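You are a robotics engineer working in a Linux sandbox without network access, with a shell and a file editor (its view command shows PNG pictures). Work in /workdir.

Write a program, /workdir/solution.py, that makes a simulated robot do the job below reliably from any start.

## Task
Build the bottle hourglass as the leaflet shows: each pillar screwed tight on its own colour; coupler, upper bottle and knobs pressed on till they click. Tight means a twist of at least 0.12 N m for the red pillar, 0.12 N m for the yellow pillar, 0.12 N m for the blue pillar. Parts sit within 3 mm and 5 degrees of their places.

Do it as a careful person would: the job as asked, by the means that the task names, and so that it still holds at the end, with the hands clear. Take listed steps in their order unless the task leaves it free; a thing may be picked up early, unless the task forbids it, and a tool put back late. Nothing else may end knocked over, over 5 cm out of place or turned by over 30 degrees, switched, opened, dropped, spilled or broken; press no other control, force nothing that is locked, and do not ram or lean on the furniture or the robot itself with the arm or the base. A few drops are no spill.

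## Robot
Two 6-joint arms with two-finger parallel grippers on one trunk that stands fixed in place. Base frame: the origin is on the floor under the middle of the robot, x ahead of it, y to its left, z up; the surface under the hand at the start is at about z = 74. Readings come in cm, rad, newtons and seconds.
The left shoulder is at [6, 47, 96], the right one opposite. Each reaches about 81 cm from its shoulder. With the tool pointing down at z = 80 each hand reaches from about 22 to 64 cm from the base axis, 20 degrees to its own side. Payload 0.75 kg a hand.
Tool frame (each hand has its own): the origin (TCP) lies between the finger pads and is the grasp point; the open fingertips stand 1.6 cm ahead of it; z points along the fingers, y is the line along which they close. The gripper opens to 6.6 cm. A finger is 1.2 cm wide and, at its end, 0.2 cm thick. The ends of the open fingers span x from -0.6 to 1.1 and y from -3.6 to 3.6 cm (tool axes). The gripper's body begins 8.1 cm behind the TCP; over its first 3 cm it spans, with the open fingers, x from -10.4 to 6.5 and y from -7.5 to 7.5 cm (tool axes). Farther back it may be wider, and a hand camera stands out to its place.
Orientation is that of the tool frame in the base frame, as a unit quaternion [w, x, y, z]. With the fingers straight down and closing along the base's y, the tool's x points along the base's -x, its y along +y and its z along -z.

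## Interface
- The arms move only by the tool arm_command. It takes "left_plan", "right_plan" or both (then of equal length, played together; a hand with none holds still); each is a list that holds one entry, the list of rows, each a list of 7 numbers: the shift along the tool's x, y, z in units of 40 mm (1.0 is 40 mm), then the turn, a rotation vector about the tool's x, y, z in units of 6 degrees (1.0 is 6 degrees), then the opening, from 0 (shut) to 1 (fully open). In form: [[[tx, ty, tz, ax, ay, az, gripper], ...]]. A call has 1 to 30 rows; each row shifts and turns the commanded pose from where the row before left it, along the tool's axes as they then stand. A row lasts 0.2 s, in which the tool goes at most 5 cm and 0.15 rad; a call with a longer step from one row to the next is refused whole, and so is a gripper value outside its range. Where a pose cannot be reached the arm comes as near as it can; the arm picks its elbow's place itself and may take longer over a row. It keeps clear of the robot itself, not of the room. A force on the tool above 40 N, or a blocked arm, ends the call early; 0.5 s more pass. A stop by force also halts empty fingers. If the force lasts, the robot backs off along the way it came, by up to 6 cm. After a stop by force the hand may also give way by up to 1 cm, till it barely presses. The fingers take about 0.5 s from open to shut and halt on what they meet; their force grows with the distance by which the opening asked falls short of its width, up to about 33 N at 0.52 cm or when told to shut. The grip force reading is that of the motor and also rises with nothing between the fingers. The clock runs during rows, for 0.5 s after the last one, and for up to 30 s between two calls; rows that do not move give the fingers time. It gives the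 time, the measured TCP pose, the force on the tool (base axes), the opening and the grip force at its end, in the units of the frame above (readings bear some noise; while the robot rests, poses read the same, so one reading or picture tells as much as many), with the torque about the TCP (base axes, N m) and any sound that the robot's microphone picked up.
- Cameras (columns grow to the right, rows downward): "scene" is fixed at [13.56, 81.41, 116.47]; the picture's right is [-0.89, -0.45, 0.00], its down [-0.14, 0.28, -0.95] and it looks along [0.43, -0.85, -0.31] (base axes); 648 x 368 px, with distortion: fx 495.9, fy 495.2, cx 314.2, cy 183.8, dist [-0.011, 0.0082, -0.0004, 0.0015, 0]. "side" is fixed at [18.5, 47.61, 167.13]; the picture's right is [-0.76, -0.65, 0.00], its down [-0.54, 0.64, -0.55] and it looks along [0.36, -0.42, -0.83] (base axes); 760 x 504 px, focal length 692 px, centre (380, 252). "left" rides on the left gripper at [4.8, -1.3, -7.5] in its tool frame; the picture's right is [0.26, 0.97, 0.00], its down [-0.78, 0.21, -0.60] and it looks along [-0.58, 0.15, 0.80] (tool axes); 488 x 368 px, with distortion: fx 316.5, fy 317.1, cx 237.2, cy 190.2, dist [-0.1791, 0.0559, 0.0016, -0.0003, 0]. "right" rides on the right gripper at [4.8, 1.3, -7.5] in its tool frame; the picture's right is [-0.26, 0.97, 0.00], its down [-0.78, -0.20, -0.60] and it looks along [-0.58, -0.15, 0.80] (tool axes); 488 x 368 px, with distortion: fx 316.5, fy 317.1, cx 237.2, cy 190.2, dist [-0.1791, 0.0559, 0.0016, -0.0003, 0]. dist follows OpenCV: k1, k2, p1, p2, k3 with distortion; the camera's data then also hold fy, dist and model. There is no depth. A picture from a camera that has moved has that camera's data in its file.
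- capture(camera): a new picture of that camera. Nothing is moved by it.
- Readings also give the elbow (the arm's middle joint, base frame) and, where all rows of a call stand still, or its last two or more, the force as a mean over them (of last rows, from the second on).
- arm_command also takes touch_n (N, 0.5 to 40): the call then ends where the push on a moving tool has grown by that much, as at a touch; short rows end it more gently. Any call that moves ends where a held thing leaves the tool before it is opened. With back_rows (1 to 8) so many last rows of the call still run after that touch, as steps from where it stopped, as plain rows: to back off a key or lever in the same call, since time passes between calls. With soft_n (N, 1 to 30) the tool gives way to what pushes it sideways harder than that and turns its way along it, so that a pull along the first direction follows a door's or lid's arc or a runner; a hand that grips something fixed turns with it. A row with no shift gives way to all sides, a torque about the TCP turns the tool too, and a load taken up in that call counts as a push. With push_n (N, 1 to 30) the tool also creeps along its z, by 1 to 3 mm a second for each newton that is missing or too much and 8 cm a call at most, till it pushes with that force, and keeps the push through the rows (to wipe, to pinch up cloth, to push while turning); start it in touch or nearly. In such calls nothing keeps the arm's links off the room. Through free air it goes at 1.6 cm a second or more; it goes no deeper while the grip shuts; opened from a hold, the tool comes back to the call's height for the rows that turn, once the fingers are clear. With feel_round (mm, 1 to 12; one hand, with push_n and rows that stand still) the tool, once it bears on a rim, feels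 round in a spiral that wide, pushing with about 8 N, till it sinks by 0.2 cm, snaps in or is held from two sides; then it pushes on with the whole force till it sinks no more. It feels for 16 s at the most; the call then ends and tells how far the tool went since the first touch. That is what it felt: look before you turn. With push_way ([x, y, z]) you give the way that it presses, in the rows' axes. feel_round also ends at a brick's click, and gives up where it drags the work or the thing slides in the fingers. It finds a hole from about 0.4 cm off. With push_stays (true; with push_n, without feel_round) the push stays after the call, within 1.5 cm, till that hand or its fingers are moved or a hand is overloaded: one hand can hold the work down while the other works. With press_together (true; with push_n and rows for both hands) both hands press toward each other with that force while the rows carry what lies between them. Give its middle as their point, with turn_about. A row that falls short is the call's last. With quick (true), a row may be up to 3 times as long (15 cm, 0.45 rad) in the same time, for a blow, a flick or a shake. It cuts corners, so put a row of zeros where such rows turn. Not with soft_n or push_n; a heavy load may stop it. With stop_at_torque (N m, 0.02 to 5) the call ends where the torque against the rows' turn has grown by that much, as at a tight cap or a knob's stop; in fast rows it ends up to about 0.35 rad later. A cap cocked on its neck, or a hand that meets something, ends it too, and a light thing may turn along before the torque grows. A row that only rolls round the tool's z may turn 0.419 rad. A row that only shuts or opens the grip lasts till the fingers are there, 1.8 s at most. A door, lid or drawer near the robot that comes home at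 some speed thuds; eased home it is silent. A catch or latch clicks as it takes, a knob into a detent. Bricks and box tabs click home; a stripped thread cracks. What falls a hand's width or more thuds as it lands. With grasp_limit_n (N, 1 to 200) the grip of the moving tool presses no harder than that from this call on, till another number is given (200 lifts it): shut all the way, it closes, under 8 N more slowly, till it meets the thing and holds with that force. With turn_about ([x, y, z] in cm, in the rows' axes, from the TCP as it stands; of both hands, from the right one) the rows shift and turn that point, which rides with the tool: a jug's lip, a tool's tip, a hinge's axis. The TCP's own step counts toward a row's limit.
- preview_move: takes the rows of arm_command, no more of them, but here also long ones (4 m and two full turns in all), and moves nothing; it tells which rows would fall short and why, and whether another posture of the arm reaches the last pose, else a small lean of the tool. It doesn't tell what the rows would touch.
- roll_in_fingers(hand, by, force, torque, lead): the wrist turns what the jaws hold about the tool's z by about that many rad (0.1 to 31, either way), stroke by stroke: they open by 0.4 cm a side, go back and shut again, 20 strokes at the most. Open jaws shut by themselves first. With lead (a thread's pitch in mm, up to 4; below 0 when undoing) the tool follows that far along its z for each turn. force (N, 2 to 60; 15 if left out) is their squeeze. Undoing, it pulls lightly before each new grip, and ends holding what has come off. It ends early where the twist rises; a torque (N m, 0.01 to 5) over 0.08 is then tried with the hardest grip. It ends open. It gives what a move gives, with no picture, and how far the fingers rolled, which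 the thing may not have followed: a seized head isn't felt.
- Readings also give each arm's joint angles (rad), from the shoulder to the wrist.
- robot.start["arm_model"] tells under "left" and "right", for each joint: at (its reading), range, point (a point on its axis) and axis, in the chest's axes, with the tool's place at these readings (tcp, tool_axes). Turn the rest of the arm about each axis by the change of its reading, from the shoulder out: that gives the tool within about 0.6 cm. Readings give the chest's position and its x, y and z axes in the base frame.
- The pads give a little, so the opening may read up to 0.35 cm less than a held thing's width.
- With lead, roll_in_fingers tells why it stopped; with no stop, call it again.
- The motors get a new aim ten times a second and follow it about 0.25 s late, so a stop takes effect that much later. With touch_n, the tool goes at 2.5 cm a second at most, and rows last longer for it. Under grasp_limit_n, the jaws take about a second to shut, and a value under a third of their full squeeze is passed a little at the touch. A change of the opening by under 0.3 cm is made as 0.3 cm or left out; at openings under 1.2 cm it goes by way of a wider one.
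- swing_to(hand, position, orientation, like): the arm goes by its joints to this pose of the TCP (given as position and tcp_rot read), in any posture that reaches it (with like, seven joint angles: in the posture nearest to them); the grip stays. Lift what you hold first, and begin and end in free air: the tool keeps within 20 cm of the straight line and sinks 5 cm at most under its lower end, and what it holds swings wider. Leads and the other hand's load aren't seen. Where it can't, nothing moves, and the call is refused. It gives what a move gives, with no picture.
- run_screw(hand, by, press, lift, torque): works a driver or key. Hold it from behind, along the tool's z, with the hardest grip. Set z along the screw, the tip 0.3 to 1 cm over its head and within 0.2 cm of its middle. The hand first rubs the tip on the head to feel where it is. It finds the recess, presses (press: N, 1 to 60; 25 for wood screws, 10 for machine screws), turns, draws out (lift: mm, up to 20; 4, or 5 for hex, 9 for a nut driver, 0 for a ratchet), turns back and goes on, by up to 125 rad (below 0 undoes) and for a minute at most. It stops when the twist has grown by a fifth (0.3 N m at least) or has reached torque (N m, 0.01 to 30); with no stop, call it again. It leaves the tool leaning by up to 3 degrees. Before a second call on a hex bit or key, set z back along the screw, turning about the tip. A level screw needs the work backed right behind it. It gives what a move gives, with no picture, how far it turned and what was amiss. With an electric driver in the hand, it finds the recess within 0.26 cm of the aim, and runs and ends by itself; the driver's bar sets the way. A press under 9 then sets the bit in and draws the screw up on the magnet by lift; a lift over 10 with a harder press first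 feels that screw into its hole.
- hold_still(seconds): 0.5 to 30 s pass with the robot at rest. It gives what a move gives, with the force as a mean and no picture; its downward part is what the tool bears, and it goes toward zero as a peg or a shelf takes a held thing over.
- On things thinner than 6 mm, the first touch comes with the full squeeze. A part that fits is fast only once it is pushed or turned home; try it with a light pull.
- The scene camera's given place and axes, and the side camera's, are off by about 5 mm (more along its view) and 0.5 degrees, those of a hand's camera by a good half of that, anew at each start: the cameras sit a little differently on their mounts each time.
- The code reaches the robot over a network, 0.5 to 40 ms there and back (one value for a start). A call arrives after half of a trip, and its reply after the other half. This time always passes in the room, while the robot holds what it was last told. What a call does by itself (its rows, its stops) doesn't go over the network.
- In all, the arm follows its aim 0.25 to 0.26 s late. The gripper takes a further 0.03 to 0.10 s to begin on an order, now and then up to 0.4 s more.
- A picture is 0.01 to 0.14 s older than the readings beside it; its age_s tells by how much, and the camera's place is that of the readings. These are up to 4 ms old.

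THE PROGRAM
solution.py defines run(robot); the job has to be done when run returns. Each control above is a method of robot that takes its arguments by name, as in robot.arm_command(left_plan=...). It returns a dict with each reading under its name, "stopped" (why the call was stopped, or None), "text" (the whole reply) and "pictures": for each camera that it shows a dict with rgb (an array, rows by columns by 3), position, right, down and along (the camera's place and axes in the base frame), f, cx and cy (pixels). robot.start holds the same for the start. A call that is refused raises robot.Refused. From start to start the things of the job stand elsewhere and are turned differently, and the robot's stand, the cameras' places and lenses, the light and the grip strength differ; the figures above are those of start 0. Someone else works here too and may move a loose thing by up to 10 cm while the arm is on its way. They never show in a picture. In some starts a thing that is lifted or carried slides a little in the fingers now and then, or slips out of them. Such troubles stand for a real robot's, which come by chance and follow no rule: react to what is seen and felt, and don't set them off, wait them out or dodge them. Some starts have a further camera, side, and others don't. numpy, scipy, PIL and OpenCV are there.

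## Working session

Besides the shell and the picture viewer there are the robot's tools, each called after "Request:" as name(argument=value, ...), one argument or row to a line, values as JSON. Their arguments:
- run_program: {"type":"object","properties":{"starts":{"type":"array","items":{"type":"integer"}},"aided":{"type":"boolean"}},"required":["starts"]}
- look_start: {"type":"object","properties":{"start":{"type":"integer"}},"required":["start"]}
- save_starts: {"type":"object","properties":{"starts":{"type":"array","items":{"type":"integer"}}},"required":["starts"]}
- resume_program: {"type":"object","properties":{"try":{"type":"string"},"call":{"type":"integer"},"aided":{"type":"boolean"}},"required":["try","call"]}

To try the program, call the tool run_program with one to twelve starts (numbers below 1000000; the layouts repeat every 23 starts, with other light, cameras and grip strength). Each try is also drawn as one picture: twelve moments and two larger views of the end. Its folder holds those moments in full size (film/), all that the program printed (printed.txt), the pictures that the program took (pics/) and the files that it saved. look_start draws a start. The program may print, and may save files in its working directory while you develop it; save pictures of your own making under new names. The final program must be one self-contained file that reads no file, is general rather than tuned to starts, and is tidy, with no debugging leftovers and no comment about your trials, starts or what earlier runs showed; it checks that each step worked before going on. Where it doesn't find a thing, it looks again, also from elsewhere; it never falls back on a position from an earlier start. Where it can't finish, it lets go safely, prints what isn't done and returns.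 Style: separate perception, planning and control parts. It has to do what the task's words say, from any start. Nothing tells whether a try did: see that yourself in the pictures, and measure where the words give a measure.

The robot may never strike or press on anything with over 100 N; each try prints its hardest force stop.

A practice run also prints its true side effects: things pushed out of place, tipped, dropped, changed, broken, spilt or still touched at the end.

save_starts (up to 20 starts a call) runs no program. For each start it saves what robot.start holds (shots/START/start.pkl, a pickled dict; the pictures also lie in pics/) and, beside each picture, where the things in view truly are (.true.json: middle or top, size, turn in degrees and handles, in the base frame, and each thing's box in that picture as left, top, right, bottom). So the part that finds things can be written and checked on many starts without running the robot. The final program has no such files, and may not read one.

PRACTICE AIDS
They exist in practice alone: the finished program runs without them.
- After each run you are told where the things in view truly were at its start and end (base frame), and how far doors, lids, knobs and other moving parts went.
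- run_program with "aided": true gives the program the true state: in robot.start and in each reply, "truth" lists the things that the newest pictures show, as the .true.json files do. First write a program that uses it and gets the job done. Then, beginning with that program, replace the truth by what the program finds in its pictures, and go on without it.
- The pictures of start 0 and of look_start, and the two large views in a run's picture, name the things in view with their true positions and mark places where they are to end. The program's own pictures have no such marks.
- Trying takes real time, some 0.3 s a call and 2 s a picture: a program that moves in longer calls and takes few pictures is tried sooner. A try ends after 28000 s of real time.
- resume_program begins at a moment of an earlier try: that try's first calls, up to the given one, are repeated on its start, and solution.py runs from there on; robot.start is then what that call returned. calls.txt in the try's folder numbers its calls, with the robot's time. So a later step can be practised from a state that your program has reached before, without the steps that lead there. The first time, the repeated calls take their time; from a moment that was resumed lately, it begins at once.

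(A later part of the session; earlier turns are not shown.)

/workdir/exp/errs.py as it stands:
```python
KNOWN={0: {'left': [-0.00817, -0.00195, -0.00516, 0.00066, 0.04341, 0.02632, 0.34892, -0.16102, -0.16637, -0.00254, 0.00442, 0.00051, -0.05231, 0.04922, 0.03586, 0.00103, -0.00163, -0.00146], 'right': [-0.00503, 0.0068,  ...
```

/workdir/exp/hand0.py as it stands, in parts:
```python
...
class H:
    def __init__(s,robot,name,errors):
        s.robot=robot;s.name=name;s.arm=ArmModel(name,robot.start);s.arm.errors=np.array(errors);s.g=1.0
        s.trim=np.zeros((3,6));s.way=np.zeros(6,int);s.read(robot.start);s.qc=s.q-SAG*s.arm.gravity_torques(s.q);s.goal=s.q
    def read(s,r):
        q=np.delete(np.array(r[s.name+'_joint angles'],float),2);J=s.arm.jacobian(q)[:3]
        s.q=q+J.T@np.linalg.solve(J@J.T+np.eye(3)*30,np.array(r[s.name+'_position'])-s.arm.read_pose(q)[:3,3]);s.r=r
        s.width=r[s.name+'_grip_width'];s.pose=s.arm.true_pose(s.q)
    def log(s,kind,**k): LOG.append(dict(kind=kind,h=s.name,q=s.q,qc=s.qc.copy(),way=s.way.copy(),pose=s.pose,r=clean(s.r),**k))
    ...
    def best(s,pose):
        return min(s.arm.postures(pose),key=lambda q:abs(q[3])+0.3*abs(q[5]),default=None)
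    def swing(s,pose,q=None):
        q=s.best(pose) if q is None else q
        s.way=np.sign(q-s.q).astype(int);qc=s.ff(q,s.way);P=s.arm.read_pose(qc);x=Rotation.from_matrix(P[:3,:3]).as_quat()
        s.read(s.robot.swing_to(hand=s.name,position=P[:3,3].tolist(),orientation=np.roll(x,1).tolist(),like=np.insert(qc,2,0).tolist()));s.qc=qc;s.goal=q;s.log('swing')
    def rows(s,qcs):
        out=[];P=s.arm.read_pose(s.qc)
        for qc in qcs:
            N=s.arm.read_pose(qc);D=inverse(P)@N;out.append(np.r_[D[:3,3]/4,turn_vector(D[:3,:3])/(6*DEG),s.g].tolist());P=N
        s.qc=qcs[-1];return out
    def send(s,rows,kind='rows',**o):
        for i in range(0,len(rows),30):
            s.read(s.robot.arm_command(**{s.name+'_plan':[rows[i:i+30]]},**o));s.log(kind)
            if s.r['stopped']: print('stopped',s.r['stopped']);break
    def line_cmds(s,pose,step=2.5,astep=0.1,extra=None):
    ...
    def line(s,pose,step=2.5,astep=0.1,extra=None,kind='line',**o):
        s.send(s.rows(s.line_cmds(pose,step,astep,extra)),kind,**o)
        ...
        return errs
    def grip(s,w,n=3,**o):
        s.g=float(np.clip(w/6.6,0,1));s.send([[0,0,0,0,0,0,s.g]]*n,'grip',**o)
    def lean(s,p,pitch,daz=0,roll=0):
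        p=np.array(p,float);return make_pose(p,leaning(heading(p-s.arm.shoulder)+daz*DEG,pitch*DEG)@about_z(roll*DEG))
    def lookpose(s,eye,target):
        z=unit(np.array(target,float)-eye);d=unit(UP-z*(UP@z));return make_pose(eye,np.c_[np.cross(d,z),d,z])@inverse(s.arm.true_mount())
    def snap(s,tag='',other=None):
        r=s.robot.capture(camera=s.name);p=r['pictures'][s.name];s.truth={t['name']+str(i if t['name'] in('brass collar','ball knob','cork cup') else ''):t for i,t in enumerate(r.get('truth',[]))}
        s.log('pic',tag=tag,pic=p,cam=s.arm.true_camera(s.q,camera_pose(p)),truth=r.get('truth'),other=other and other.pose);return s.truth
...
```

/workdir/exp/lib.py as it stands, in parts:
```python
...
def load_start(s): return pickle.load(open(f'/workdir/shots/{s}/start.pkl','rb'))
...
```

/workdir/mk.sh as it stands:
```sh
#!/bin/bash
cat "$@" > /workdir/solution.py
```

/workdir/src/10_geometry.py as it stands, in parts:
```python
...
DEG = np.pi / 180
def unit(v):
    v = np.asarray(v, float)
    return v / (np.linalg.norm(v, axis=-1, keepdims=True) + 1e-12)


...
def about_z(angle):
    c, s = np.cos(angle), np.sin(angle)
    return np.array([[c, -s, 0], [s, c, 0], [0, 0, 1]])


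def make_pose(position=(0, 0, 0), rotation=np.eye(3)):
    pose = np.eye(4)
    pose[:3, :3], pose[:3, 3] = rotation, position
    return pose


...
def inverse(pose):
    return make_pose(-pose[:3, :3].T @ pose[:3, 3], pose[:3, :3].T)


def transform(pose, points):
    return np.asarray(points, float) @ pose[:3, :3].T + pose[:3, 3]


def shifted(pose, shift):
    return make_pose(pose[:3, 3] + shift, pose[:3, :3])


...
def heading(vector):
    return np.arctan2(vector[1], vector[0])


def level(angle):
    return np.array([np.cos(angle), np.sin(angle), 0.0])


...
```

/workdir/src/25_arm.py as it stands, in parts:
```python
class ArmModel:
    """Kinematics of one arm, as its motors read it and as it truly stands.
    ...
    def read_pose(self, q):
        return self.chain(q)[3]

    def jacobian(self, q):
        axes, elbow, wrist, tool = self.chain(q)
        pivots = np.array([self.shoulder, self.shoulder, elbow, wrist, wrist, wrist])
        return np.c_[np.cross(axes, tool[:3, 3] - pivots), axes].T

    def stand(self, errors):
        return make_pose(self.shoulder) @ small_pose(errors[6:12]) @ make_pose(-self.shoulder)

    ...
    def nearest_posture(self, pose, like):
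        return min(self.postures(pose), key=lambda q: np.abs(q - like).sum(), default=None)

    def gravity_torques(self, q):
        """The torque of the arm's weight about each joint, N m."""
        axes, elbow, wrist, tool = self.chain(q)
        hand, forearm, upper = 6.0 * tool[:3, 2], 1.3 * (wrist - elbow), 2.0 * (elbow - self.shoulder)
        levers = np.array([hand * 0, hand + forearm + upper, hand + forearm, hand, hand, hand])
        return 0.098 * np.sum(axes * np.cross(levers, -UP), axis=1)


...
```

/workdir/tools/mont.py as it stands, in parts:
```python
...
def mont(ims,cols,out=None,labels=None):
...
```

```bash
cd /workdir && cat > exp/a7.py <<'EOF'
exec(open('exp/lib.py').read())
LOG=pickle.load(open('runs/009_start0/log.pkl','rb'))
arm=ArmModel('right',load_start(0))
E=[e for e in LOG if e['kind'][0] in 'j']
W,Hh=1400,110;im=np.full((Hh*9,W,3),255,np.uint8)
def pl(row,y,c,s):
    pts=np.c_[np.arange(len(y))*11+20,row*Hh+Hh/2-y*s].astype(np.int32);cv2.polylines(im,[pts],False,c,1)
    for p in pts: cv2.circle(im,tuple(p),2,c,-1)
Q=np.array([e['q'] for e in E]);C=np.array([e['qc'] for e in E])
Pq=np.array([e['r']['right_position'] for e in E]);Pc=np.array([arm.read_pose(c)[:3,3] for c in C])
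for k in range(6):
    s=[5,2.5,2.5,0.8,3,0.8][k];pl(k,(C-C.mean(0))[:,k]*1e3,(0,0,255),s);pl(k,(Q-Q.mean(0))[:,k]*1e3,(0,0,0),s)
for k in range(3): pl(6+k,(Pc-Pc.mean(0))[:,k],(0,0,255),70);pl(6+k,(Pq-Pq.mean(0))[:,k],(0,0,0),70)
for i in range(1,len(E)):
    if E[i]['kind']!=E[i-1]['kind']: cv2.line(im,(i*11+14,0),(i*11+14,999),(0,200,0),1)
cv2.imwrite('v/a.png',im)
EOF
python3 exp/a7.py
```

```text
(no output)
```

View /workdir/v/a.png

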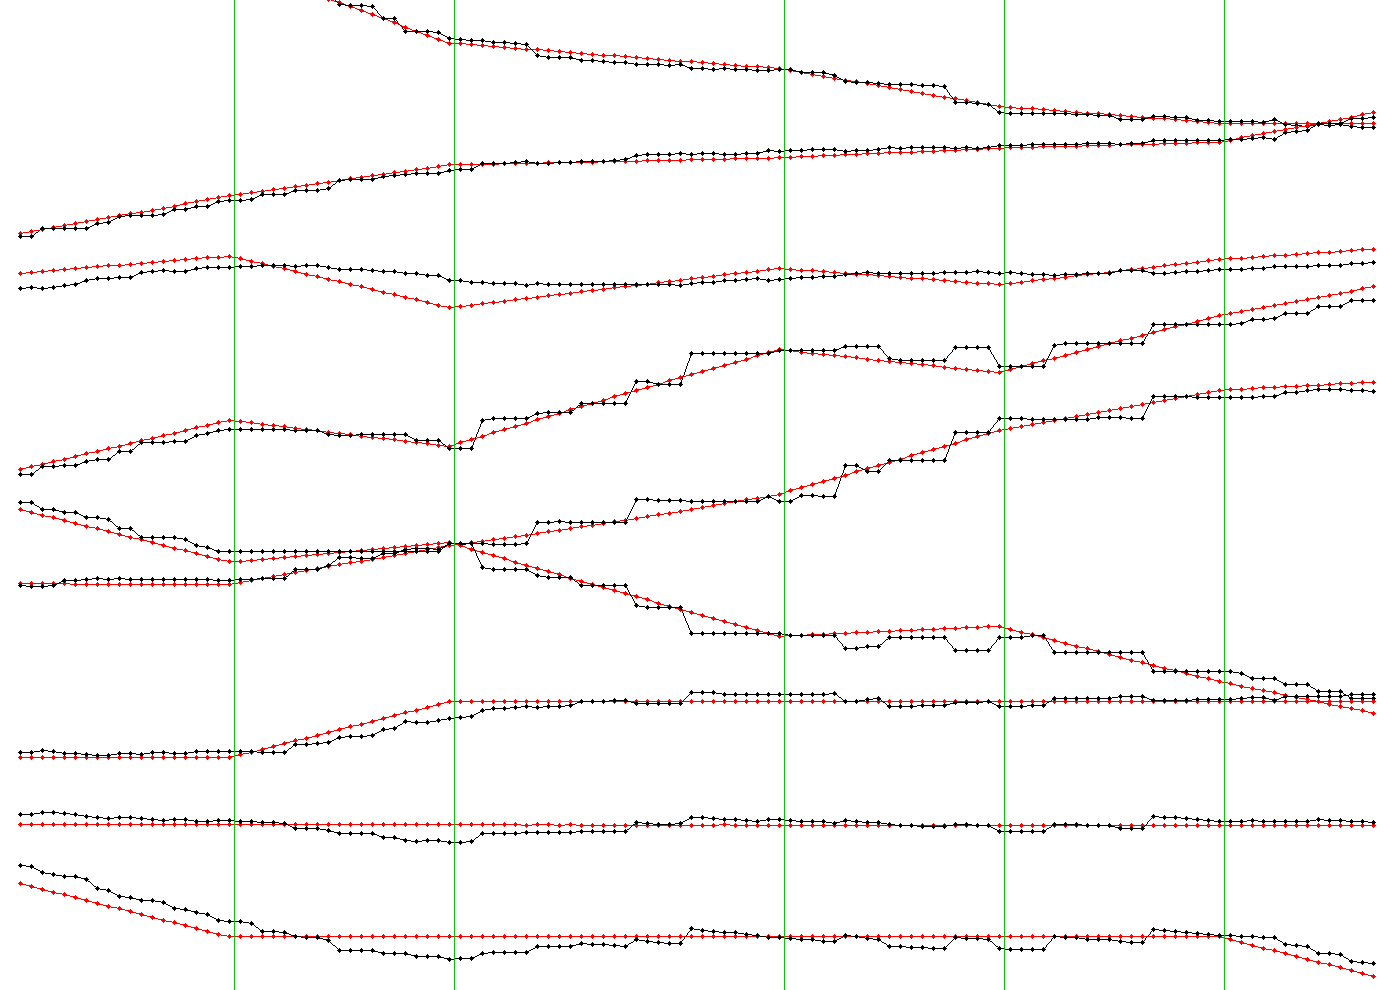

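```bash
cd /workdir && cat >> exp/a7.py <<'EOF'
np.set_printoptions(precision=4,suppress=True,linewidth=220)
for i in range(40,110):
    dq=Q[i]-Q[i-1]
    if np.abs(dq[3:]).max()>0.004:
        Ji=np.linalg.inv(arm.jacobian(C[i]));d=np.linalg.solve(Ji[3:,3:],dq[3:]);R=arm.read_pose((C[i]+C[i-1])/2)[:3,:3]
        print(i,E[i]['kind'],(d*1e3).round(1),(R.T@d*1e3).round(1),'x',R[:,0],'y',R[:,1],'z',R[:,2])
print()
for i in range(40,110):
    dq=Q[i]-Q[i-1]
    if np.abs(dq[3:]).max()>0.004:
        R=arm.read_pose((C[i]+C[i-1])/2)[:3,:3];r=Rotation.from_matrix(R)
        print(i,r.as_quat(),r.as_rotvec(),r.as_euler('xyz'),r.as_euler('xyz',degrees=True))
EOF
python3 exp/a7.py
```

```text
42 jrx [ 7.7  1.1 -4.2] [ 2.  -7.3  4.6] x [-0.1043 -0.561  -0.8212] y [-0.9801  0.198  -0.0107] z [ 0.1686  0.8038 -0.5705]
47 jrx [3.8 2.9 2.9] [-4.4 -3.1  1.3] x [-0.1043 -0.5568 -0.824 ] y [-0.9801  0.1981 -0.0098] z [ 0.1686  0.8067 -0.5664]
51 jrx [ 2.2 -0.3 -1.2] [ 0.9 -2.2  0.8] x [-0.1043 -0.5535 -0.8263] y [-0.9801  0.1981 -0.009 ] z [ 0.1686  0.8089 -0.5632]
56 jrx [8.5 2.7 0.9] [-3.1 -7.8  3.1] x [-0.1043 -0.5494 -0.829 ] y [-0.9801  0.1981 -0.008 ] z [ 0.1686  0.8117 -0.5592]
61 jrx [ 8.5  1.7 -5.9] [ 3.2 -8.   6.1] x [-0.1043 -0.5453 -0.8318] y [-0.9801  0.1982 -0.007 ] z [ 0.1686  0.8145 -0.5551]
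75 jrz [ 3.2 -4.6 10.4] [-6.5 -4.1 -9. ] x [-0.1014 -0.5387 -0.8364] y [-0.9812  0.1928 -0.0053] z [ 0.1641  0.8201 -0.5482]
79 jrz [-1.9  1.   4.2] [-3.9  2.1 -1.8] x [-0.0992 -0.5391 -0.8364] y [-0.982   0.1889 -0.0053] z [ 0.1608  0.8208 -0.5482]
85 jrz [7.  2.7 3.2] [-4.8 -6.4  1.6] x [-0.096  -0.5397 -0.8364] y [-0.9831  0.183  -0.0053] z [ 0.1559  0.8217 -0.5482]
89 jrz [-3.8 -0.2  6.6] [-5.1  3.7 -4.4] x [-0.0938 -0.5401 -0.8364] y [-0.9838  0.1791 -0.0053] z [ 0.1526  0.8223 -0.5482]
94 jswing [ 6.1  1.3 -4.4] [ 2.4 -5.7  4.4] x [-0.0935 -0.5364 -0.8388] y [-0.9839  0.1786 -0.0045] z [ 0.1522  0.8249 -0.5444]
103 jswing [7.9 0.8 1.4] [-2.3 -7.6  1.1] x [-0.0935 -0.5288 -0.8436] y [-0.9839  0.1786 -0.0029] z [ 0.1522  0.8297 -0.537 ]

42 [-0.5631  0.6842  0.2898  0.3617] [-1.4504  1.7625  0.7464] [-3.1228  0.9636 -1.7547] [-178.921    55.2098 -100.5345]
47 [-0.5622  0.6835  0.2915  0.3631] [-1.4471  1.7595  0.7503] [-3.1244  0.9685 -1.756 ] [-179.0134   55.4915 -100.6105]
51 [-0.5614  0.6829  0.2928  0.3642] [-1.4444  1.757   0.7534] [-3.1257  0.9724 -1.7571] [-179.0883   55.7167 -100.6724]
56 [-0.5605  0.6822  0.2945  0.3656] [-1.4411  1.754   0.7573] [-3.1273  0.9774 -1.7584] [-179.1832   55.9982 -100.7509]
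61 [-0.5596  0.6815  0.2962  0.367 ] [-1.4378  1.7509  0.7612] [-3.129   0.9823 -1.7598] [-179.2795   56.2796 -100.8308]
75 [-0.5599  0.6787  0.3002  0.3686] [-1.4375  1.7424  0.7706] [-3.1319  0.9906 -1.7568] [-179.4463   56.7579 -100.6549]
79 [-0.5613  0.6775  0.3009  0.368 ] [-1.4414  1.74    0.7727] [-3.1319  0.9906 -1.7528] [-179.4463   56.7579 -100.4257]
85 [-0.5633  0.6759  0.302   0.367 ] [-1.4472  1.7364  0.7759] [-3.1319  0.9906 -1.7468] [-179.4463   56.7579 -100.0819]
89 [-0.5646  0.6747  0.3027  0.3664] [-1.4511  1.734   0.778 ] [-3.1319  0.9906 -1.7428] [-179.4463   56.7579  -99.8528]
94 [-0.564   0.6739  0.3043  0.3676] [-1.4486  1.7309  0.7817] [-3.1333  0.995  -1.7434] [-179.5272   57.0119  -99.8918]
103 [-0.5623  0.6725  0.3074  0.3702] [-1.4426  1.7253  0.7885] [-3.1362  1.0039 -1.7459] [-179.6922   57.5197 -100.0306]
```

```bash
cd /workdir
python3 - <<'EOF'
s=open('/workdir/exp/hand0.py').read()
s=s.replace("s.arm=ArmModel(name,robot.start)","s.arm=ArmModel(name,robot.start if 'arm_model' in robot.start and 'left' in robot.start['pictures'] and robot.start['t']==0 else pickle.load(open('/workdir/shots/%d/start.pkl'%START,'rb')))")
s=s.replace("    def grip(s","""    def shift(s,d,kind='shift',n=1,**o):
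        P=s.arm.read_pose(s.qc);qs=[]
        for i in range(1,n+1): qs.append(s.arm.nearest_posture(s.arm.stand(s.arm.errors)@shifted(P,np.array(d)*i/n),s.qc-s.arm.errors[:6])+s.arm.errors[:6])
        s.send(s.rows(qs),kind,**o)
    def fine(s,target,point=(0,0,0),tol=0.06,n=6):
        errs=[]
        for i in range(n+1):
            e=target-transform(s.pose,point);errs.append(round(float(np.linalg.norm(e)),2))
            if errs[-1]<tol or i==n: break
            s.shift(e*1.2)
        s.goal=s.q;return errs
    def grip(s""")
s=s.replace("if s.r['stopped']: print('stopped',s.r['stopped']);break","if s.r['stopped']: print('stopped',s.r['stopped'][:200]);s.qc=s.q.copy();s.goal=s.q;break")
open('/workdir/exp/hand0.py','w').write(s)
EOF
cat > exp/e7.py <<'EOF'
START=0
def job(robot,L,R):
    f=np.array([31.7,0.3,76.2]);hole=f+5.6*level(36*DEG)
    az=heading(hole-R.arm.shoulder);R.swing(R.lookpose(hole-level(az-0.3)*15+[0,0,7],hole+[0,0,1]));R.grip(6.6)
    T=L.lean([65,16,85],25);L.swing(shifted(T,-T[:3,2]*9+[0,0,3]));L.grip(4);L.line(shifted(T,-T[:3,2]*3));L.line(T);print(L.fine(T[:3,3]));L.snap()
    L.grip(0,4);print(L.width,L.r['left_gripper_force']);tip=transform(inverse(L.pose),[65,16,74.7]);G=L.pose
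    L.line(shifted(G,[0,0,5]),step=1);print(L.snap().get('yellow pillar'),transform(L.pose,tip))
    L.line(shifted(G,[-12,0,8]))
    Rn=about_z(heading(hole-L.arm.shoulder)-heading(G[:3,2]))@G[:3,:3];T=make_pose(hole-Rn@tip,Rn)
    L.line(shifted(T,[0,0,6]));L.line(shifted(T,[0,0,1]));print(L.fine(hole+[0,0,0.6],tip));print(R.snap().get('yellow pillar'));L.snap()
    for k in range(7):
        L.shift([0,0,-0.25]);print(transform(L.pose,tip)-hole,L.r['left_wrist_force'])
    print(R.snap().get('yellow pillar'))
EOF
./mk.sh src/00* src/10* src/25* exp/errs.py exp/hand0.py exp/e7.py; tail -3 runs/008_start0/calls.txt
```

```text
98 76.9 s capture
99 78.2 s arm_command
100 78.2 s capture
```

Request:
resume_program(
  try="008_start0",
  call=99,
  aided=true,
)

```text
start 0: the program ran to its end; ended at 108 s after 35 calls; force stops 0; side effects: hourglass yellow is still touched; picture: runs/010_start0/film.png
truly, at the start (base frame, cm): hourglass foot middle [48.5, -2.0, 75.1], turned -175.0 degrees; brass collar middle [55.7, 34.2, 75.0], turned -33.0 degrees; brass collar middle [52.1, 29.6, 75.0], turned 156.0 degrees; brass collar middle [59.3, 28.3, 75.0], turned 40.0 degrees; three-armed yoke middle [51.6, 18.5, 76.0], turned 90.0 degrees; cork cup middle [56.2, -39.0, 75.7], turned 158.0 degrees; cork cup middle [44.2, -34.7, 75.7], turned -88.0 degrees; sand-filled mini bottle middle [58.0, -21.0, 79.1], turned -74.0 degrees; red pillar middle [65.0, 24.0, 86.0], turned -90.0 degrees; ball knob middle [60.5, 20.6, 75.7], turned -84.0 degrees; yellow pillar middle [65.0, 16.0, 86.0], turned -90.0 degrees; ball knob middle [39.0, 24.1, 75.1], turned 58.0 degrees; blue pillar middle [65.0, 32.0, 86.0], turned -90.0 degrees; ball knob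 middle [64.8, 38.4, 75.1], turned -118.0 degrees; neck coupler middle [64.7, -35.6, 76.1], turned -172.0 degrees; empty mini bottle middle [60.6, -29.7, 79.1], turned -83.0 degrees
truly, at the end (base frame, cm): hourglass foot middle [31.7, 0.3, 75.1], turned -174.0 degrees; brass collar middle [55.7, 34.2, 75.0], turned -33.0 degrees; brass collar middle [52.1, 29.6, 75.0], turned 156.0 degrees; brass collar middle [59.3, 28.3, 75.0], turned 40.0 degrees; three-armed yoke middle [51.6, 18.5, 76.0], turned 90.0 degrees; cork cup middle [56.2, -39.0, 75.7], turned 158.0 degrees; cork cup middle [44.2, -34.7, 75.7], turned -88.0 degrees; sand-filled mini bottle middle [58.0, -21.0, 79.1], turned -74.0 degrees; red pillar middle [65.0, 24.0, 86.0], turned -90.0 degrees; ball knob middle [60.5, 20.6, 75.7], turned -84.0 degrees; yellow pillar middle [36.6, 3.3, 88.1], turned -120.0 degrees; ball knob middle [39.0, 24.1, 75.1], turned 58.0 degrees; blue pillar middle [65.0, 32.0, 86.0], turned -90.0 degrees; ball knob middle [64.8, 38.4, 75.1], turned -118.0 degrees; empty mini bottle middle [60.6, -29.7, 79.1], turned -83.0 degrees; frame parts tray middle [55.5, 24.0, 76.1], turned -90.0 degrees
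[0.14, 0.12, 0.15, 0.2, 0.08, 0.13, 0.2]
1.08 33.0
{'name': 'yellow pillar', 'centre': [64.9, 16.1, 90.9], 'size': [2.2, 2.2, 22.7], 'yaw': -92.0, 'tilt': 1, 'foot_top_z': [79.5, 102.2]} [65.04 16.17 79.54]
[0.45, 0.42, 0.43, 0.48, 0.49, 0.16, 0.46]
{'name': 'yellow pillar', 'centre': [36.5, 3.4, 88.5], 'size': [2.2, 2.2, 22.7], 'yaw': -120.0, 'tilt': 1, 'foot_top_z': [77.1, 99.9]}
[ 0.22 -0.28  0.98] [2.8, -2.5, -3.1]
[ 0.28 -0.37  1.11] [0.6, -0.5, -0.7]
[ 0.36 -0.46  1.23] [0.9, -0.3, 1.4]
[ 0.34 -0.5   1.1 ] [-0.5, 2.3, 2.6]
[ 0.42 -0.54  0.98] [-0.6, 0.2, 2.3]
[ 0.4  -0.54  0.69] [0.2, 0.9, 2.9]
[ 0.39 -0.55  0.56] [-0.2, 1.0, 2.3]
{'name': 'yellow pillar', 'centre': [36.6, 3.3, 88.1], 'size': [2.2, 2.2, 22.7], 'yaw': -120.0, 'tilt': 0, 'foot_top_z': [76.8, 99.5]}
```

```bash
cd /workdir && cat > tools/show.py <<'EOF'
import sys,pickle,cv2,numpy as np
sys.path.insert(0,'/workdir/tools');from mont import mont
LOG=pickle.load(open(f'/workdir/runs/{sys.argv[1]}/log.pkl','rb'))
P=[e for e in LOG if e['kind']=='pic']
idx=[int(a) for a in sys.argv[4:]] or range(len(P));s=float(sys.argv[3])
ims=[]
for i in idx:
    e=P[i];im=e['pic']['rgb'][...,::-1]
    if e['pic']['down'][2]>0: im=im[::-1,::-1]
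    ims.append(cv2.resize(np.ascontiguousarray(im),None,fx=s,fy=s,interpolation=cv2.INTER_AREA if s<1 else cv2.INTER_CUBIC))
mont(ims,int(sys.argv[2]),'/workdir/v/a.png',[f"{i} {P[i]['h']} {P[i].get('tag','')}" for i in idx])
EOF
python3 tools/show.py 010_start0 3 1
```

```text
(no output)
```

View /workdir/v/a.png

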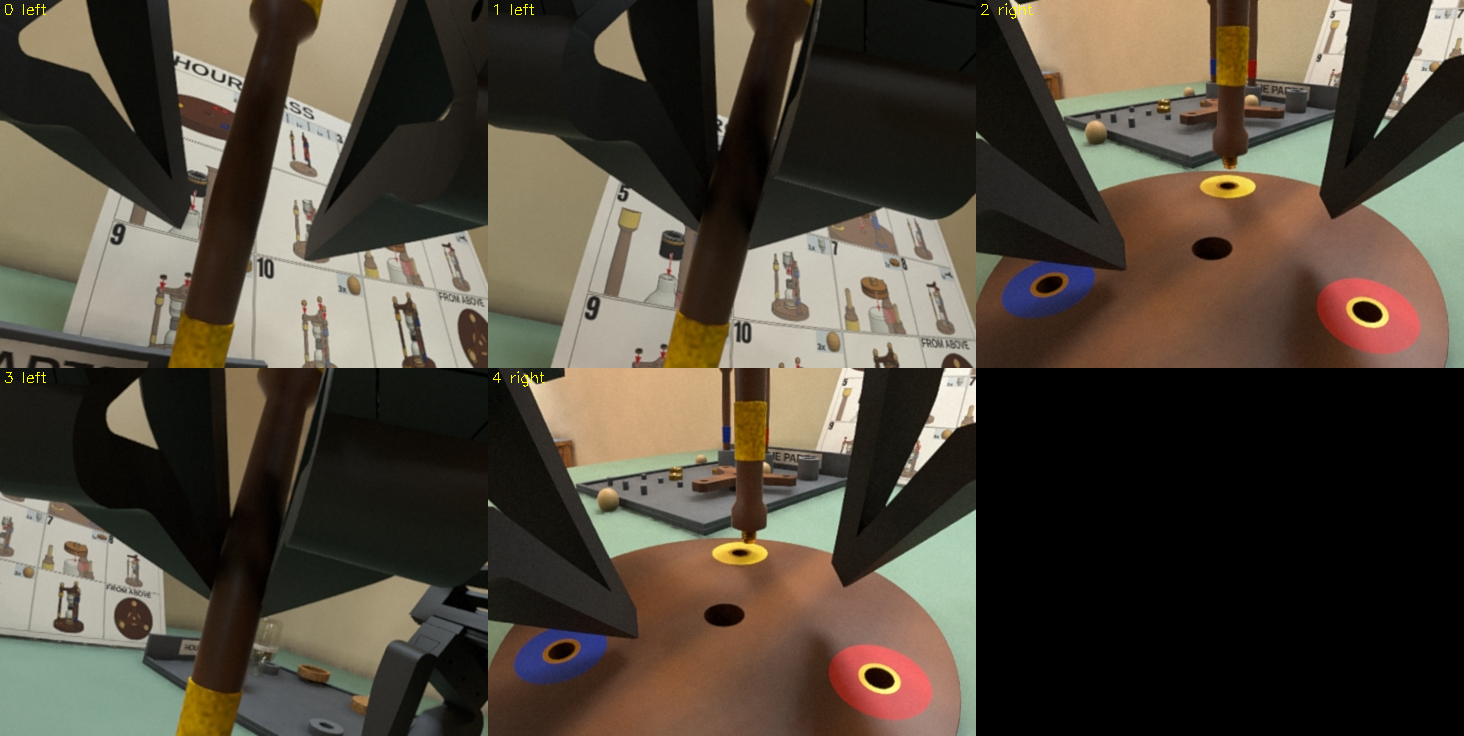

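```bash
cd /workdir && cat > exp/a8.py <<'EOF'
exec(open('exp/lib.py').read())
arm=ArmModel('right',load_start(0))
sets=[]
for run,sl in (('008',slice(0,None)),('009',slice(39,110))):
    E=[e for e in pickle.load(open(f'runs/{run}_start0/log.pkl','rb')) if e['kind'][0] in 'jz'][sl]
    Rs=[];D=[]
    for e in E:
        Ji=np.linalg.inv(arm.jacobian(e['qc']));Rs.append(arm.read_pose(e['qc'])[:3,:3]);D.append(np.linalg.solve(Ji[3:,3:],(e['q']-e['qc'])[3:]))
    D=np.array(D);D-=D.mean(0);sets.append((Rotation.from_matrix(Rs),Rotation.from_rotvec(D)*Rotation.from_matrix(Rs),D))
# direction-free test: any direction n in local rotation space with a sawtooth
rng=np.random.default_rng(0)
N=unit(rng.normal(size=(3000,3)));S=np.geomspace(0.003,0.025,120)
tot=np.zeros((len(N),len(S)))
for R,Re,D in sets:
    X=(R*R[0].inv()).as_rotvec()@N.T;Y=D@N.T
    sc=np.array([2*np.abs((Y*np.exp(2j*np.pi*X/s)).mean(0)-Y.mean(0)*np.exp(2j*np.pi*X/s).mean(0))**2/Y.var(0) for s in S]).T
    i,j=np.unravel_index(sc.argmax(),sc.shape);print('single',sc.max(),N[i],S[j]);tot+=sc/2
for k in range(8):
    i,j=np.unravel_index(tot.argmax(),tot.shape);print(round(tot.max(),2),N[i],'tool',sets[0][0][0].inv().apply(N[i]),round(S[j],4));tot[np.abs(N@N[i])>0.95]=0
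EOF
python3 exp/a8.py
```

```text
single 0.28368248069328117 [0.77 0.64 0.09] 0.004361327319526162
single 0.6330693144391464 [-0.19 -0.97 -0.15] 0.007851846155952701
0.4 [0.17 0.94 0.28] tool [-0.78  0.02  0.63] 0.0092
0.32 [ 0.12 -0.99  0.03] tool [ 0.52 -0.31 -0.79] 0.0041
0.32 [0.33 0.79 0.52] tool [-0.9  -0.18  0.39] 0.0181
0.27 [ 0.47 -0.88 -0.11] tool [ 0.54 -0.63 -0.56] 0.012
0.27 [-0.62 -0.26 -0.74] tool [0.82 0.57 0.11] 0.0221
0.25 [-0.03  0.85  0.53] tool [-0.91  0.19  0.38] 0.011
0.25 [ 0.19 -0.91  0.36] tool [ 0.2  -0.37 -0.91] 0.0097
0.24 [-0.24  0.74 -0.63] tool [0.12 0.38 0.92] 0.0072
```

```bash
cd /workdir && cat > exp/e8.py <<'EOF'
START=0
def job(robot,L,R):
    rng=np.random.default_rng(0)
    for h in (R,):
      for T in (h.lean([30,-20,98],20,15),h.lean([30,-20,98],80,-10)):
        q=h.best(T);way=np.ones(6)
        for k in range(70):
            if k%10==0: way=-way if k%20 else rng.choice([-1,1],6)
            q=q+way*rng.uniform(0.014,0.03,6)*[1,.7,.7,1,1,1]
            P=h.arm.read_pose(q);x=Rotation.from_matrix(P[:3,:3]).as_quat()
            h.read(robot.swing_to(hand=h.name,position=P[:3,3].tolist(),orientation=np.roll(x,1).tolist(),like=np.insert(q,2,0).tolist()));h.qc=q;h.way=way;h.log('j',k=k)
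EOF
./mk.sh src/00* src/10* src/25* exp/errs.py exp/hand0.py exp/e8.py
```

```text
(no output)
```

Request:
run_program(
  starts=[0],
  aided=true,
)

```text
start 0: the program ran to its end; ended at 107 s after 140 calls; force stops 0; side effects: none; picture: runs/011_start0/film.png
truly, at the start (base frame, cm): hourglass foot middle [48.5, -2.0, 75.1], turned -175.0 degrees; brass collar middle [55.7, 34.2, 75.0], turned -33.0 degrees; brass collar middle [52.1, 29.6, 75.0], turned 156.0 degrees; brass collar middle [59.3, 28.3, 75.0], turned 40.0 degrees; three-armed yoke middle [51.6, 18.5, 76.0], turned 90.0 degrees; cork cup middle [56.2, -39.0, 75.7], turned 158.0 degrees; cork cup middle [44.2, -34.7, 75.7], turned -88.0 degrees; sand-filled mini bottle middle [58.0, -21.0, 79.1], turned -74.0 degrees; red pillar middle [65.0, 24.0, 86.0], turned -90.0 degrees; ball knob middle [60.5, 20.6, 75.7], turned -84.0 degrees; yellow pillar middle [65.0, 16.0, 86.0], turned -90.0 degrees; ball knob middle [39.0, 24.1, 75.1], turned 58.0 degrees; blue pillar middle [65.0, 32.0, 86.0], turned -90.0 degrees; ball knob middle [64.8, 38.4, 75.1], turned -118.0 degrees; neck coupler middle [64.7, -35.6, 76.1], turned -172.0 degrees; empty mini bottle middle [60.6, -29.7, 79.1], turned -83.0 degrees
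truly, at the end (base frame, cm): hourglass foot middle [48.5, -2.0, 75.1], turned -175.0 degrees; brass collar middle [55.7, 34.2, 75.0], turned -33.0 degrees; brass collar middle [52.1, 29.6, 75.0], turned 156.0 degrees; brass collar middle [59.3, 28.3, 75.0], turned 40.0 degrees; three-armed yoke middle [51.6, 18.5, 76.0], turned 90.0 degrees; cork cup middle [56.2, -39.0, 75.7], turned 158.0 degrees; cork cup middle [44.2, -34.7, 75.7], turned -88.0 degrees; sand-filled mini bottle middle [58.0, -21.0, 79.1], turned -74.0 degrees; red pillar middle [65.0, 24.0, 86.0], turned -90.0 degrees; ball knob middle [60.5, 20.6, 75.7], turned -84.0 degrees; yellow pillar middle [65.0, 16.0, 86.0], turned -90.0 degrees; ball knob middle [39.0, 24.1, 75.1], turned 58.0 degrees; blue pillar middle [65.0, 32.0, 86.0], turned -90.0 degrees; ball knob middle [64.8, 38.4, 75.1], turned -118.0 degrees; empty mini bottle middle [60.6, -29.7, 79.1], turned -83.0 degrees; hourglass bottles tray middle [53.2, -27.4, 76.1], turned -88.0 degrees
```

```bash
cd /workdir && cat > exp/a9.py <<'EOF'
exec(open('exp/lib.py').read())
arm=ArmModel('right',load_start(0))
E=[e for e in pickle.load(open('runs/011_start0/log.pkl','rb')) if e['k']%10>=2]
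L=np.array([e['q']-e['qc'] for e in E]);Wy=np.array([e['way'] for e in E]);Tq=np.array([arm.gravity_torques(e['q']) for e in E])
res=L.copy()
for j in range(6):
    A=np.c_[np.ones(len(E)),Tq[:,j],Wy[:,j],Wy[:,j]*abs(Tq[:,j])];c=np.linalg.lstsq(A,L[:,j],rcond=1e-6)[0];res[:,j]-=A@c;print(j,c*1e3,res[:,j].std()*1e3)
D=np.array([arm.jacobian(e['qc'])@r for e,r in zip(E,res)]);P=np.array([arm.read_pose(e['qc']) for e in E]);R=P[:,:3,:3]
print('pos mm',D[:,:3].std(0)*10,'rot',D[:,3:].std(0)*1e3,'tool',np.einsum('nij,ni->nj',R,D[:,3:]).std(0)*1e3)
def saw(X,s): return np.round(X/s)*s-X
for k in range(3): print('pos',k,[round(np.corrcoef(saw(P[:,k,3],s),D[:,k])[0,1],2) for s in (0.05,0.1,0.2)])
Re=Rotation.from_rotvec(D[:,3:]).as_matrix()@R
def test(name,f):
    X=f(R);Y=f(Re)-X;out=[]
    for i in range(X.shape[1]):
        for s in (0.002,0.005,0.01,0.02,0.5*DEG,DEG):
            c=abs(np.mean(Y[:,i]*np.exp(2j*np.pi*X[:,i]/s)))*2**.5/Y[:,i].std();out.append((round(c,2),name,i,round(s,4)))
    return out
out=test('mat',lambda R:R.reshape(-1,9))
for b,B in enumerate(Rotation.create_group('O').as_matrix()):
    out+=test('quat%d'%b,lambda R:Rotation.from_matrix(R@B).as_quat(canonical=True))+test('rv%d'%b,lambda R:Rotation.from_matrix(R@B).as_rotvec())
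    for o in('xyz','zyz','XYZ'): out+=test(o+str(b),lambda R:Rotation.from_matrix(R@B).as_euler(o))
for o in sorted(out)[::-1][:10]: print(o)
pickle.dump((P,D,res),open('/tmp/d.pkl','wb'))
EOF
python3 exp/a9.py 2>&1 | grep -v Warn
```

```text
0 [-0.25  0.   -5.3   0.  ] 2.193565210658741
1 [-0.38  2.91 -3.08 -1.3 ] 1.5598883354911564
2 [ 0.38  2.43 -6.84 -0.69] 1.7968784642575752
3 [ 0.39 32.66 -2.17 -6.25] 5.68626543391537
4 [ 1.76  7.45 -2.62 -2.68] 3.0808654996141662
5 [-0.17  0.   -4.21 -0.  ] 5.719752750360995
pos mm [0.4  0.34 0.33] rot [2.26 2.51 2.62] tool [2.45 2.16 2.89]
pos 0 [np.float64(-0.05), np.float64(-0.11), np.float64(0.18)]
pos 1 [np.float64(0.05), np.float64(0.09), np.float64(-0.2)]
pos 2 [np.float64(-0.02), np.float64(0.03), np.float64(0.18)]
(np.float64(0.38), 'quat17', 1, 0.01)
(np.float64(0.36), 'XYZ22', 2, 0.002)
(np.float64(0.36), 'XYZ14', 2, 0.002)
(np.float64(0.35), 'quat19', 3, 0.01)
(np.float64(0.35), 'quat18', 0, 0.01)
(np.float64(0.35), 'quat12', 2, 0.01)
(np.float64(0.34), 'rv10', 2, 0.02)
(np.float64(0.32), 'quat15', 1, 0.002)
(np.float64(0.31), 'rv14', 1, 0.02)
(np.float64(0.3), 'quat14', 0, 0.002)
```

```bash
cd /workdir && cat > exp/a10.py <<'EOF'
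exec(open('exp/lib.py').read())
P,D,res=pickle.load(open('/tmp/d.pkl','rb'));R=P[:,:3,:3];Re=Rotation.from_rotvec(D[:,3:]).as_matrix()@R
def per(X,Y,s): return abs(np.mean(Y*np.exp(2j*np.pi*X/s)))*2**.5/Y.std()
S=np.geomspace(0.05,0.3,20000)
for k in range(3):
    c=[per(P[:,k,3],D[:,k],s) for s in S];print('pos',k,max(c),S[np.argmax(c)])
S=np.geomspace(0.004,0.025,4000);out=[]
for n,f in dict(mat=lambda R:R.reshape(-1,9),rv=lambda R:Rotation.from_matrix(R).as_rotvec(),quat=lambda R:Rotation.from_matrix(R).as_quat(canonical=True),xyz=lambda R:Rotation.from_matrix(R).as_euler('xyz'),ZYZ=lambda R:Rotation.from_matrix(R).as_euler('ZYZ')).items():
    X=f(R);Y=f(Re)-X
    for i in range(X.shape[1]):
        c=[per(X[:,i],Y[:,i],s) for s in S];out.append((round(max(c),2),n,i,S[np.argmax(c)]))
print(sorted(out)[::-1][:5])
out=[]
for B in Rotation.create_group('O'):
  r0=Rotation.from_matrix(R)*B;r1=Rotation.from_matrix(Re)*B
  for yaw in np.r_[np.arange(-0.3,0.3,0.002),np.arange(1,8)*np.pi/4]:
    A=Rotation.from_rotvec([0,0,yaw]);X=(A*r0).as_rotvec();Y=(A*r1).as_rotvec()-X
    out.append((np.mean([per(X[:,i],Y[:,i],0.01) for i in range(3)]),'rv',yaw))
print(sorted(out)[::-1][:3])
print((D*[10,10,10,1e3,1e3,1e3])[:16].round(1)); print(np.corrcoef(D.T).round(2)); print([np.corrcoef(D[1:,k],D[:-1,k])[0,1].round(2) for k in range(6)])
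from scipy.stats import kurtosis; print(kurtosis(D))
EOF
python3 exp/a10.py 2>&1 | grep -v Warn
```

```text
pos 0 0.3496632323469596 0.05952342420105652
pos 1 0.3548635269404426 0.06178374967309945
pos 2 0.340982615161396 0.13091061065967888
[(np.float64(0.41), 'xyz', 1, np.float64(0.024144293788220045)), (np.float64(0.38), 'mat', 6, np.float64(0.008388338013404623)), (np.float64(0.38), 'mat', 0, np.float64(0.0060808466503185915)), (np.float64(0.37), 'rv', 1, np.float64(0.006066929558691456)), (np.float64(0.36), 'rv', 0, np.float64(0.004610585888458097))]
[(np.float64(0.24836487065656557), 'rv', np.float64(0.11600000000000038)), (np.float64(0.24488142075121525), 'rv', np.float64(-0.03399999999999975)), (np.float64(0.24485516129106596), 'rv', np.float64(0.11400000000000038))]
[[-0.1 -0.3 -0.4  0.4  1.8 -1. ]
 [ 0.4 -0.2  0.3 -2.1  2.6 -0.1]
 [-0.3 -0.3  0.3  0.7 -3.1 -0.8]
 [ 0.3 -0.1  0.  -0.2  6.5 -1.1]
 [-1.3  0.4  0.3 -0.5  4.   3.3]
 [-0.3 -0.2 -0.4 -0.7  1.9  3.3]
 [-0.4  0.1  0.3  0.3  0.1 -2.5]
 [ 0.5 -0.3  0.2 -0.1  3.5 -5.7]
 [-0.3 -0.2 -0.3  3.1  6.2 -6.7]
 [ 0.7 -0.2 -0.3  1.6  2.8 -3.2]
 [ 0.3 -0.1  0.3  2.6  0.1  2.3]
 [ 0.  -0.4  0.2 -2.9 -0.4 -1.1]
 [-0.5  0.  -0.   2.4  6.3  5. ]
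 [ 0.3 -0.4  0.2 -0.4  3.5 -1.2]
 [ 0.3 -0.  -0.1 -1.8  3.6 -2.1]
 [ 0.4 -0.5 -0.2  3.7  1.7  1.7]]
[[ 1.   -0.3   0.18  0.04 -0.01 -0.19]
 [-0.3   1.    0.24  0.06 -0.11  0.11]
 [ 0.18  0.24  1.    0.21 -0.19  0.14]
 [ 0.04  0.06  0.21  1.    0.11 -0.12]
 [-0.01 -0.11 -0.19  0.11  1.   -0.2 ]
 [-0.19  0.11  0.14 -0.12 -0.2   1.  ]]
[np.float64(0.16), np.float64(0.23), np.float64(0.33), np.float64(0.27), np.float64(-0.03), np.float64(0.27)]
[ 0.16 -0.64  0.48 -0.25 -0.3  -0.03]
```

```bash
cd /workdir
cat > exp/a11.py <<'EOF'
exec(open('exp/lib.py').read())
for run in ('007','008','011'):
  LOG=pickle.load(open(f'runs/{run}_start0/log.pkl','rb'))
  for h in ('left','right'):
    arm=ArmModel(h,load_start(0));E=[];ok=True
    for e in LOG:
        if e['h']!=h or e['kind']=='pic': continue
        if e['kind']=='swing': ok=True
        if e['r']['stopped']: ok=False
        if ok: E.append(e)
    if len(E)<15: continue
    T=np.array([arm.jacobian(e['q']).T@np.r_[np.array(e['r'][h+'_wrist_force'])/100,e['r'][h+'_wrist_torque']] for e in E]);L=np.array([e['q']-e['qc'] for e in E]);G=np.array([arm.gravity_torques(e['q']) for e in E])
    print(run,h,len(E))
    for j in range(6):
        A=np.c_[T[:,j],G[:,j],np.ones(len(E))];c=np.linalg.lstsq(A,L[:,j],rcond=1e-6)[0];print('  ',j,'k %.0f sag %.1f c %.1f res %.1f range %.1f'%(1/c[0],c[1]*1e3,c[2]*1e3,(L[:,j]-A@c).std()*1e3,L[:,j].std()*1e3))
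EOF
python3 exp/a11.py
```

```text
007 left 50
   0 k 160 sag 0.0 c 0.4 res 3.1 range 4.0
   1 k 214 sag 1.7 c 4.2 res 9.2 range 15.8
   2 k 366 sag 1.7 c 0.5 res 3.9 range 6.4
   3 k 629 sag 55.1 c -1.1 res 5.0 range 5.4
   4 k 310 sag 5.5 c 4.0 res 7.9 range 9.2
   5 k 37 sag 0.0 c -1.2 res 4.9 range 5.2
007 right 19
   0 k 87 sag 0.0 c -3.9 res 5.5 range 11.6
   1 k 246 sag 2.2 c 3.7 res 11.2 range 17.1
   2 k 296 sag 17.9 c -59.9 res 4.8 range 12.2
   3 k 151 sag -499.2 c 12.3 res 9.5 range 11.7
   4 k 692 sag 22.4 c -1.4 res 5.0 range 5.7
   5 k 16 sag 0.0 c -3.2 res 11.4 range 12.0
008 right 92
   0 k 86 sag 0.0 c 1.5 res 4.5 range 8.1
   1 k 190 sag 1.2 c 8.4 res 5.4 range 9.2
   2 k 253 sag 2.5 c -1.4 res 3.5 range 6.4
   3 k 95 sag 62.2 c 0.4 res 10.1 range 10.9
   4 k -1120 sag 21.7 c 1.0 res 2.8 range 3.6
   5 k 70 sag 0.0 c 4.4 res 10.6 range 10.6
011 right 140
   0 k 139 sag 0.0 c -0.2 res 4.8 range 5.6
   1 k 185 sag 1.4 c 3.8 res 5.9 range 8.1
   2 k 197 sag 2.5 c -1.1 res 3.3 range 9.4
   3 k 118 sag 34.5 c 0.5 res 6.0 range 7.1
   4 k -542 sag 10.2 c 1.5 res 4.2 range 4.9
   5 k 24 sag 0.0 c -0.1 res 6.1 range 7.1
```

```bash
cd /workdir && cat > exp/a11.py <<'EOF'
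exec(open('exp/lib.py').read())
LOG=pickle.load(open(f'runs/007_start0/log.pkl','rb'))
for h,idx in (('left',[35,36,37,38,39]),('left',[50,51,52,53]),('left',[65,66,67,68,69,70]),('right',[84,85,86,88,89,91,92])):
    arm=ArmModel(h,load_start(0));print(LOG[idx[0]]['q'])
    for i in idx:
        e=LOG[i];T=arm.jacobian(e['q']).T@np.r_[np.array(e['r'][h+'_wrist_force'])/100,e['r'][h+'_wrist_torque']]
        print(i,T,((e['q']-e['qc']-np.array([0,2.9,2.5,10,7,0])*1e-3*arm.gravity_torques(e['q']))*1e3).round(0),transform(e['pose'],[0,0,1.5]))
EOF
python3 exp/a11.py
```

```text
[ 0.86  0.42  2.11 -0.01  0.54 -0.01]
35 [ 0.07 -1.39 -1.   -0.11 -0.14 -0.09] [  4. -13.  -4.  -7.   2.   4.] [30.06 19.98 74.96]
36 [0.55 0.17 2.01 0.16 1.14 0.  ] [  2. -13.   8.  -1.   5.   4.] [30.01 20.06 74.42]
37 [-0.49 -0.3   2.69 -0.11  1.55  0.03] [ -4. -13.   4.   3.  11.  -7.] [29.98 20.   74.  ]
38 [-0.63 -4.94  1.42 -0.16  2.35  0.04] [ -5. -27.   4.   3.  25.  -9.] [30.   20.   73.98]
39 [-0.86 -7.5   3.07 -0.22  4.02  0.03] [ -5. -41.   4.   3.  39.  -9.] [30.01 20.01 73.96]
[ 0.86  0.44  2.59  0.02 -0.72 -0.04]
50 [-0.14  1.72 -0.02  0.01  0.65 -0.04] [-3. 13. -6. -7. -2.  1.] [30.91 19.27 75.53]
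51 [-0.25 -0.98  0.6   0.09 -0.22 -0.04] [  3. -11.   9.   8.   3.  -4.] [30.61 19.3  74.93]
52 [ 0.41 -3.28  2.25 -0.18 -0.53 -0.06] [  4. -16.   7.  -2.   8.   1.] [30.58 19.13 74.58]
53 [ 0.49 -5.29  3.31 -0.25 -1.06 -0.08] [  4. -29.  16. -13.  -4.   2.] [30.63 19.09 74.58]
[ 1.07  0.65  1.7  -0.4   0.49  0.89]
65 [ 0.    1.18 -1.91 -0.1  -1.2   0.04] [-4. 13. -3.  8. -3. -8.] [34.38  4.8  74.96]
66 [-0.22 -0.23  2.01  0.13  1.23 -0.01] [ -2. -13.   8. -10.   2.  12.] [34.46  4.81 74.58]
67 [ 0.33 -1.06  2.64  0.27  1.57  0.  ] [  5. -17.   8.  -6.   3.  10.] [34.41  4.7  74.29]
68 [ 0.34 -5.05  2.51  0.18  2.37 -0.08] [  5. -27.   4.   3.  19.  -1.] [34.44  4.67 74.28]
69 [ 1.08 -7.9   2.02  0.21  2.76 -0.13] [  6. -38.   5.  10.  28. -11.] [34.46  4.66 74.27]
70 [  0.93 -10.56   0.55   0.09   2.78  -0.09] [  8. -48.   5.   6.  37.  -8.] [34.5   4.6  74.27]
[ 0.82  0.91  1.12 -0.04  0.72 -0.  ]
84 [-0.02  0.3   2.92 -0.09  2.07 -0.12] [ -6. -18.   9.   0.   6.  -8.] [48.82 -1.43 76.91]
85 [ 0.43 -3.84  1.54  0.07  2.47 -0.06] [  4. -29.  -4.  -1.  16.  -3.] [49.15 -1.12 76.77]
86 [-0.91 -2.63 -4.19 -0.35 -2.18 -0.09] [-19.  -2. -16.   4.  -3. -14.] [47.88 -1.48 76.79]
88 [-1.28 -8.95 -3.86 -0.31 -0.25 -0.04] [-16. -43. -12.  -3.  -4.  -6.] [47.91 -1.3  76.8 ]
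89 [-1.01 -4.69 -5.03 -0.32 -2.25 -0.04] [-26.  -8. -26.  -6.  -7.  -5.] [46.62 -1.39 76.8 ]
91 [-2.19 -9.71 -2.54 -0.52  0.6  -0.01] [-24. -50. -23. -10.   1.   0.] [46.61 -1.3  76.82]
92 [-2.16 -6.56 -6.49 -0.71 -2.63 -0.12] [-35. -19. -31.   2.  -2. -18.] [45.16 -1.35 76.84]
```

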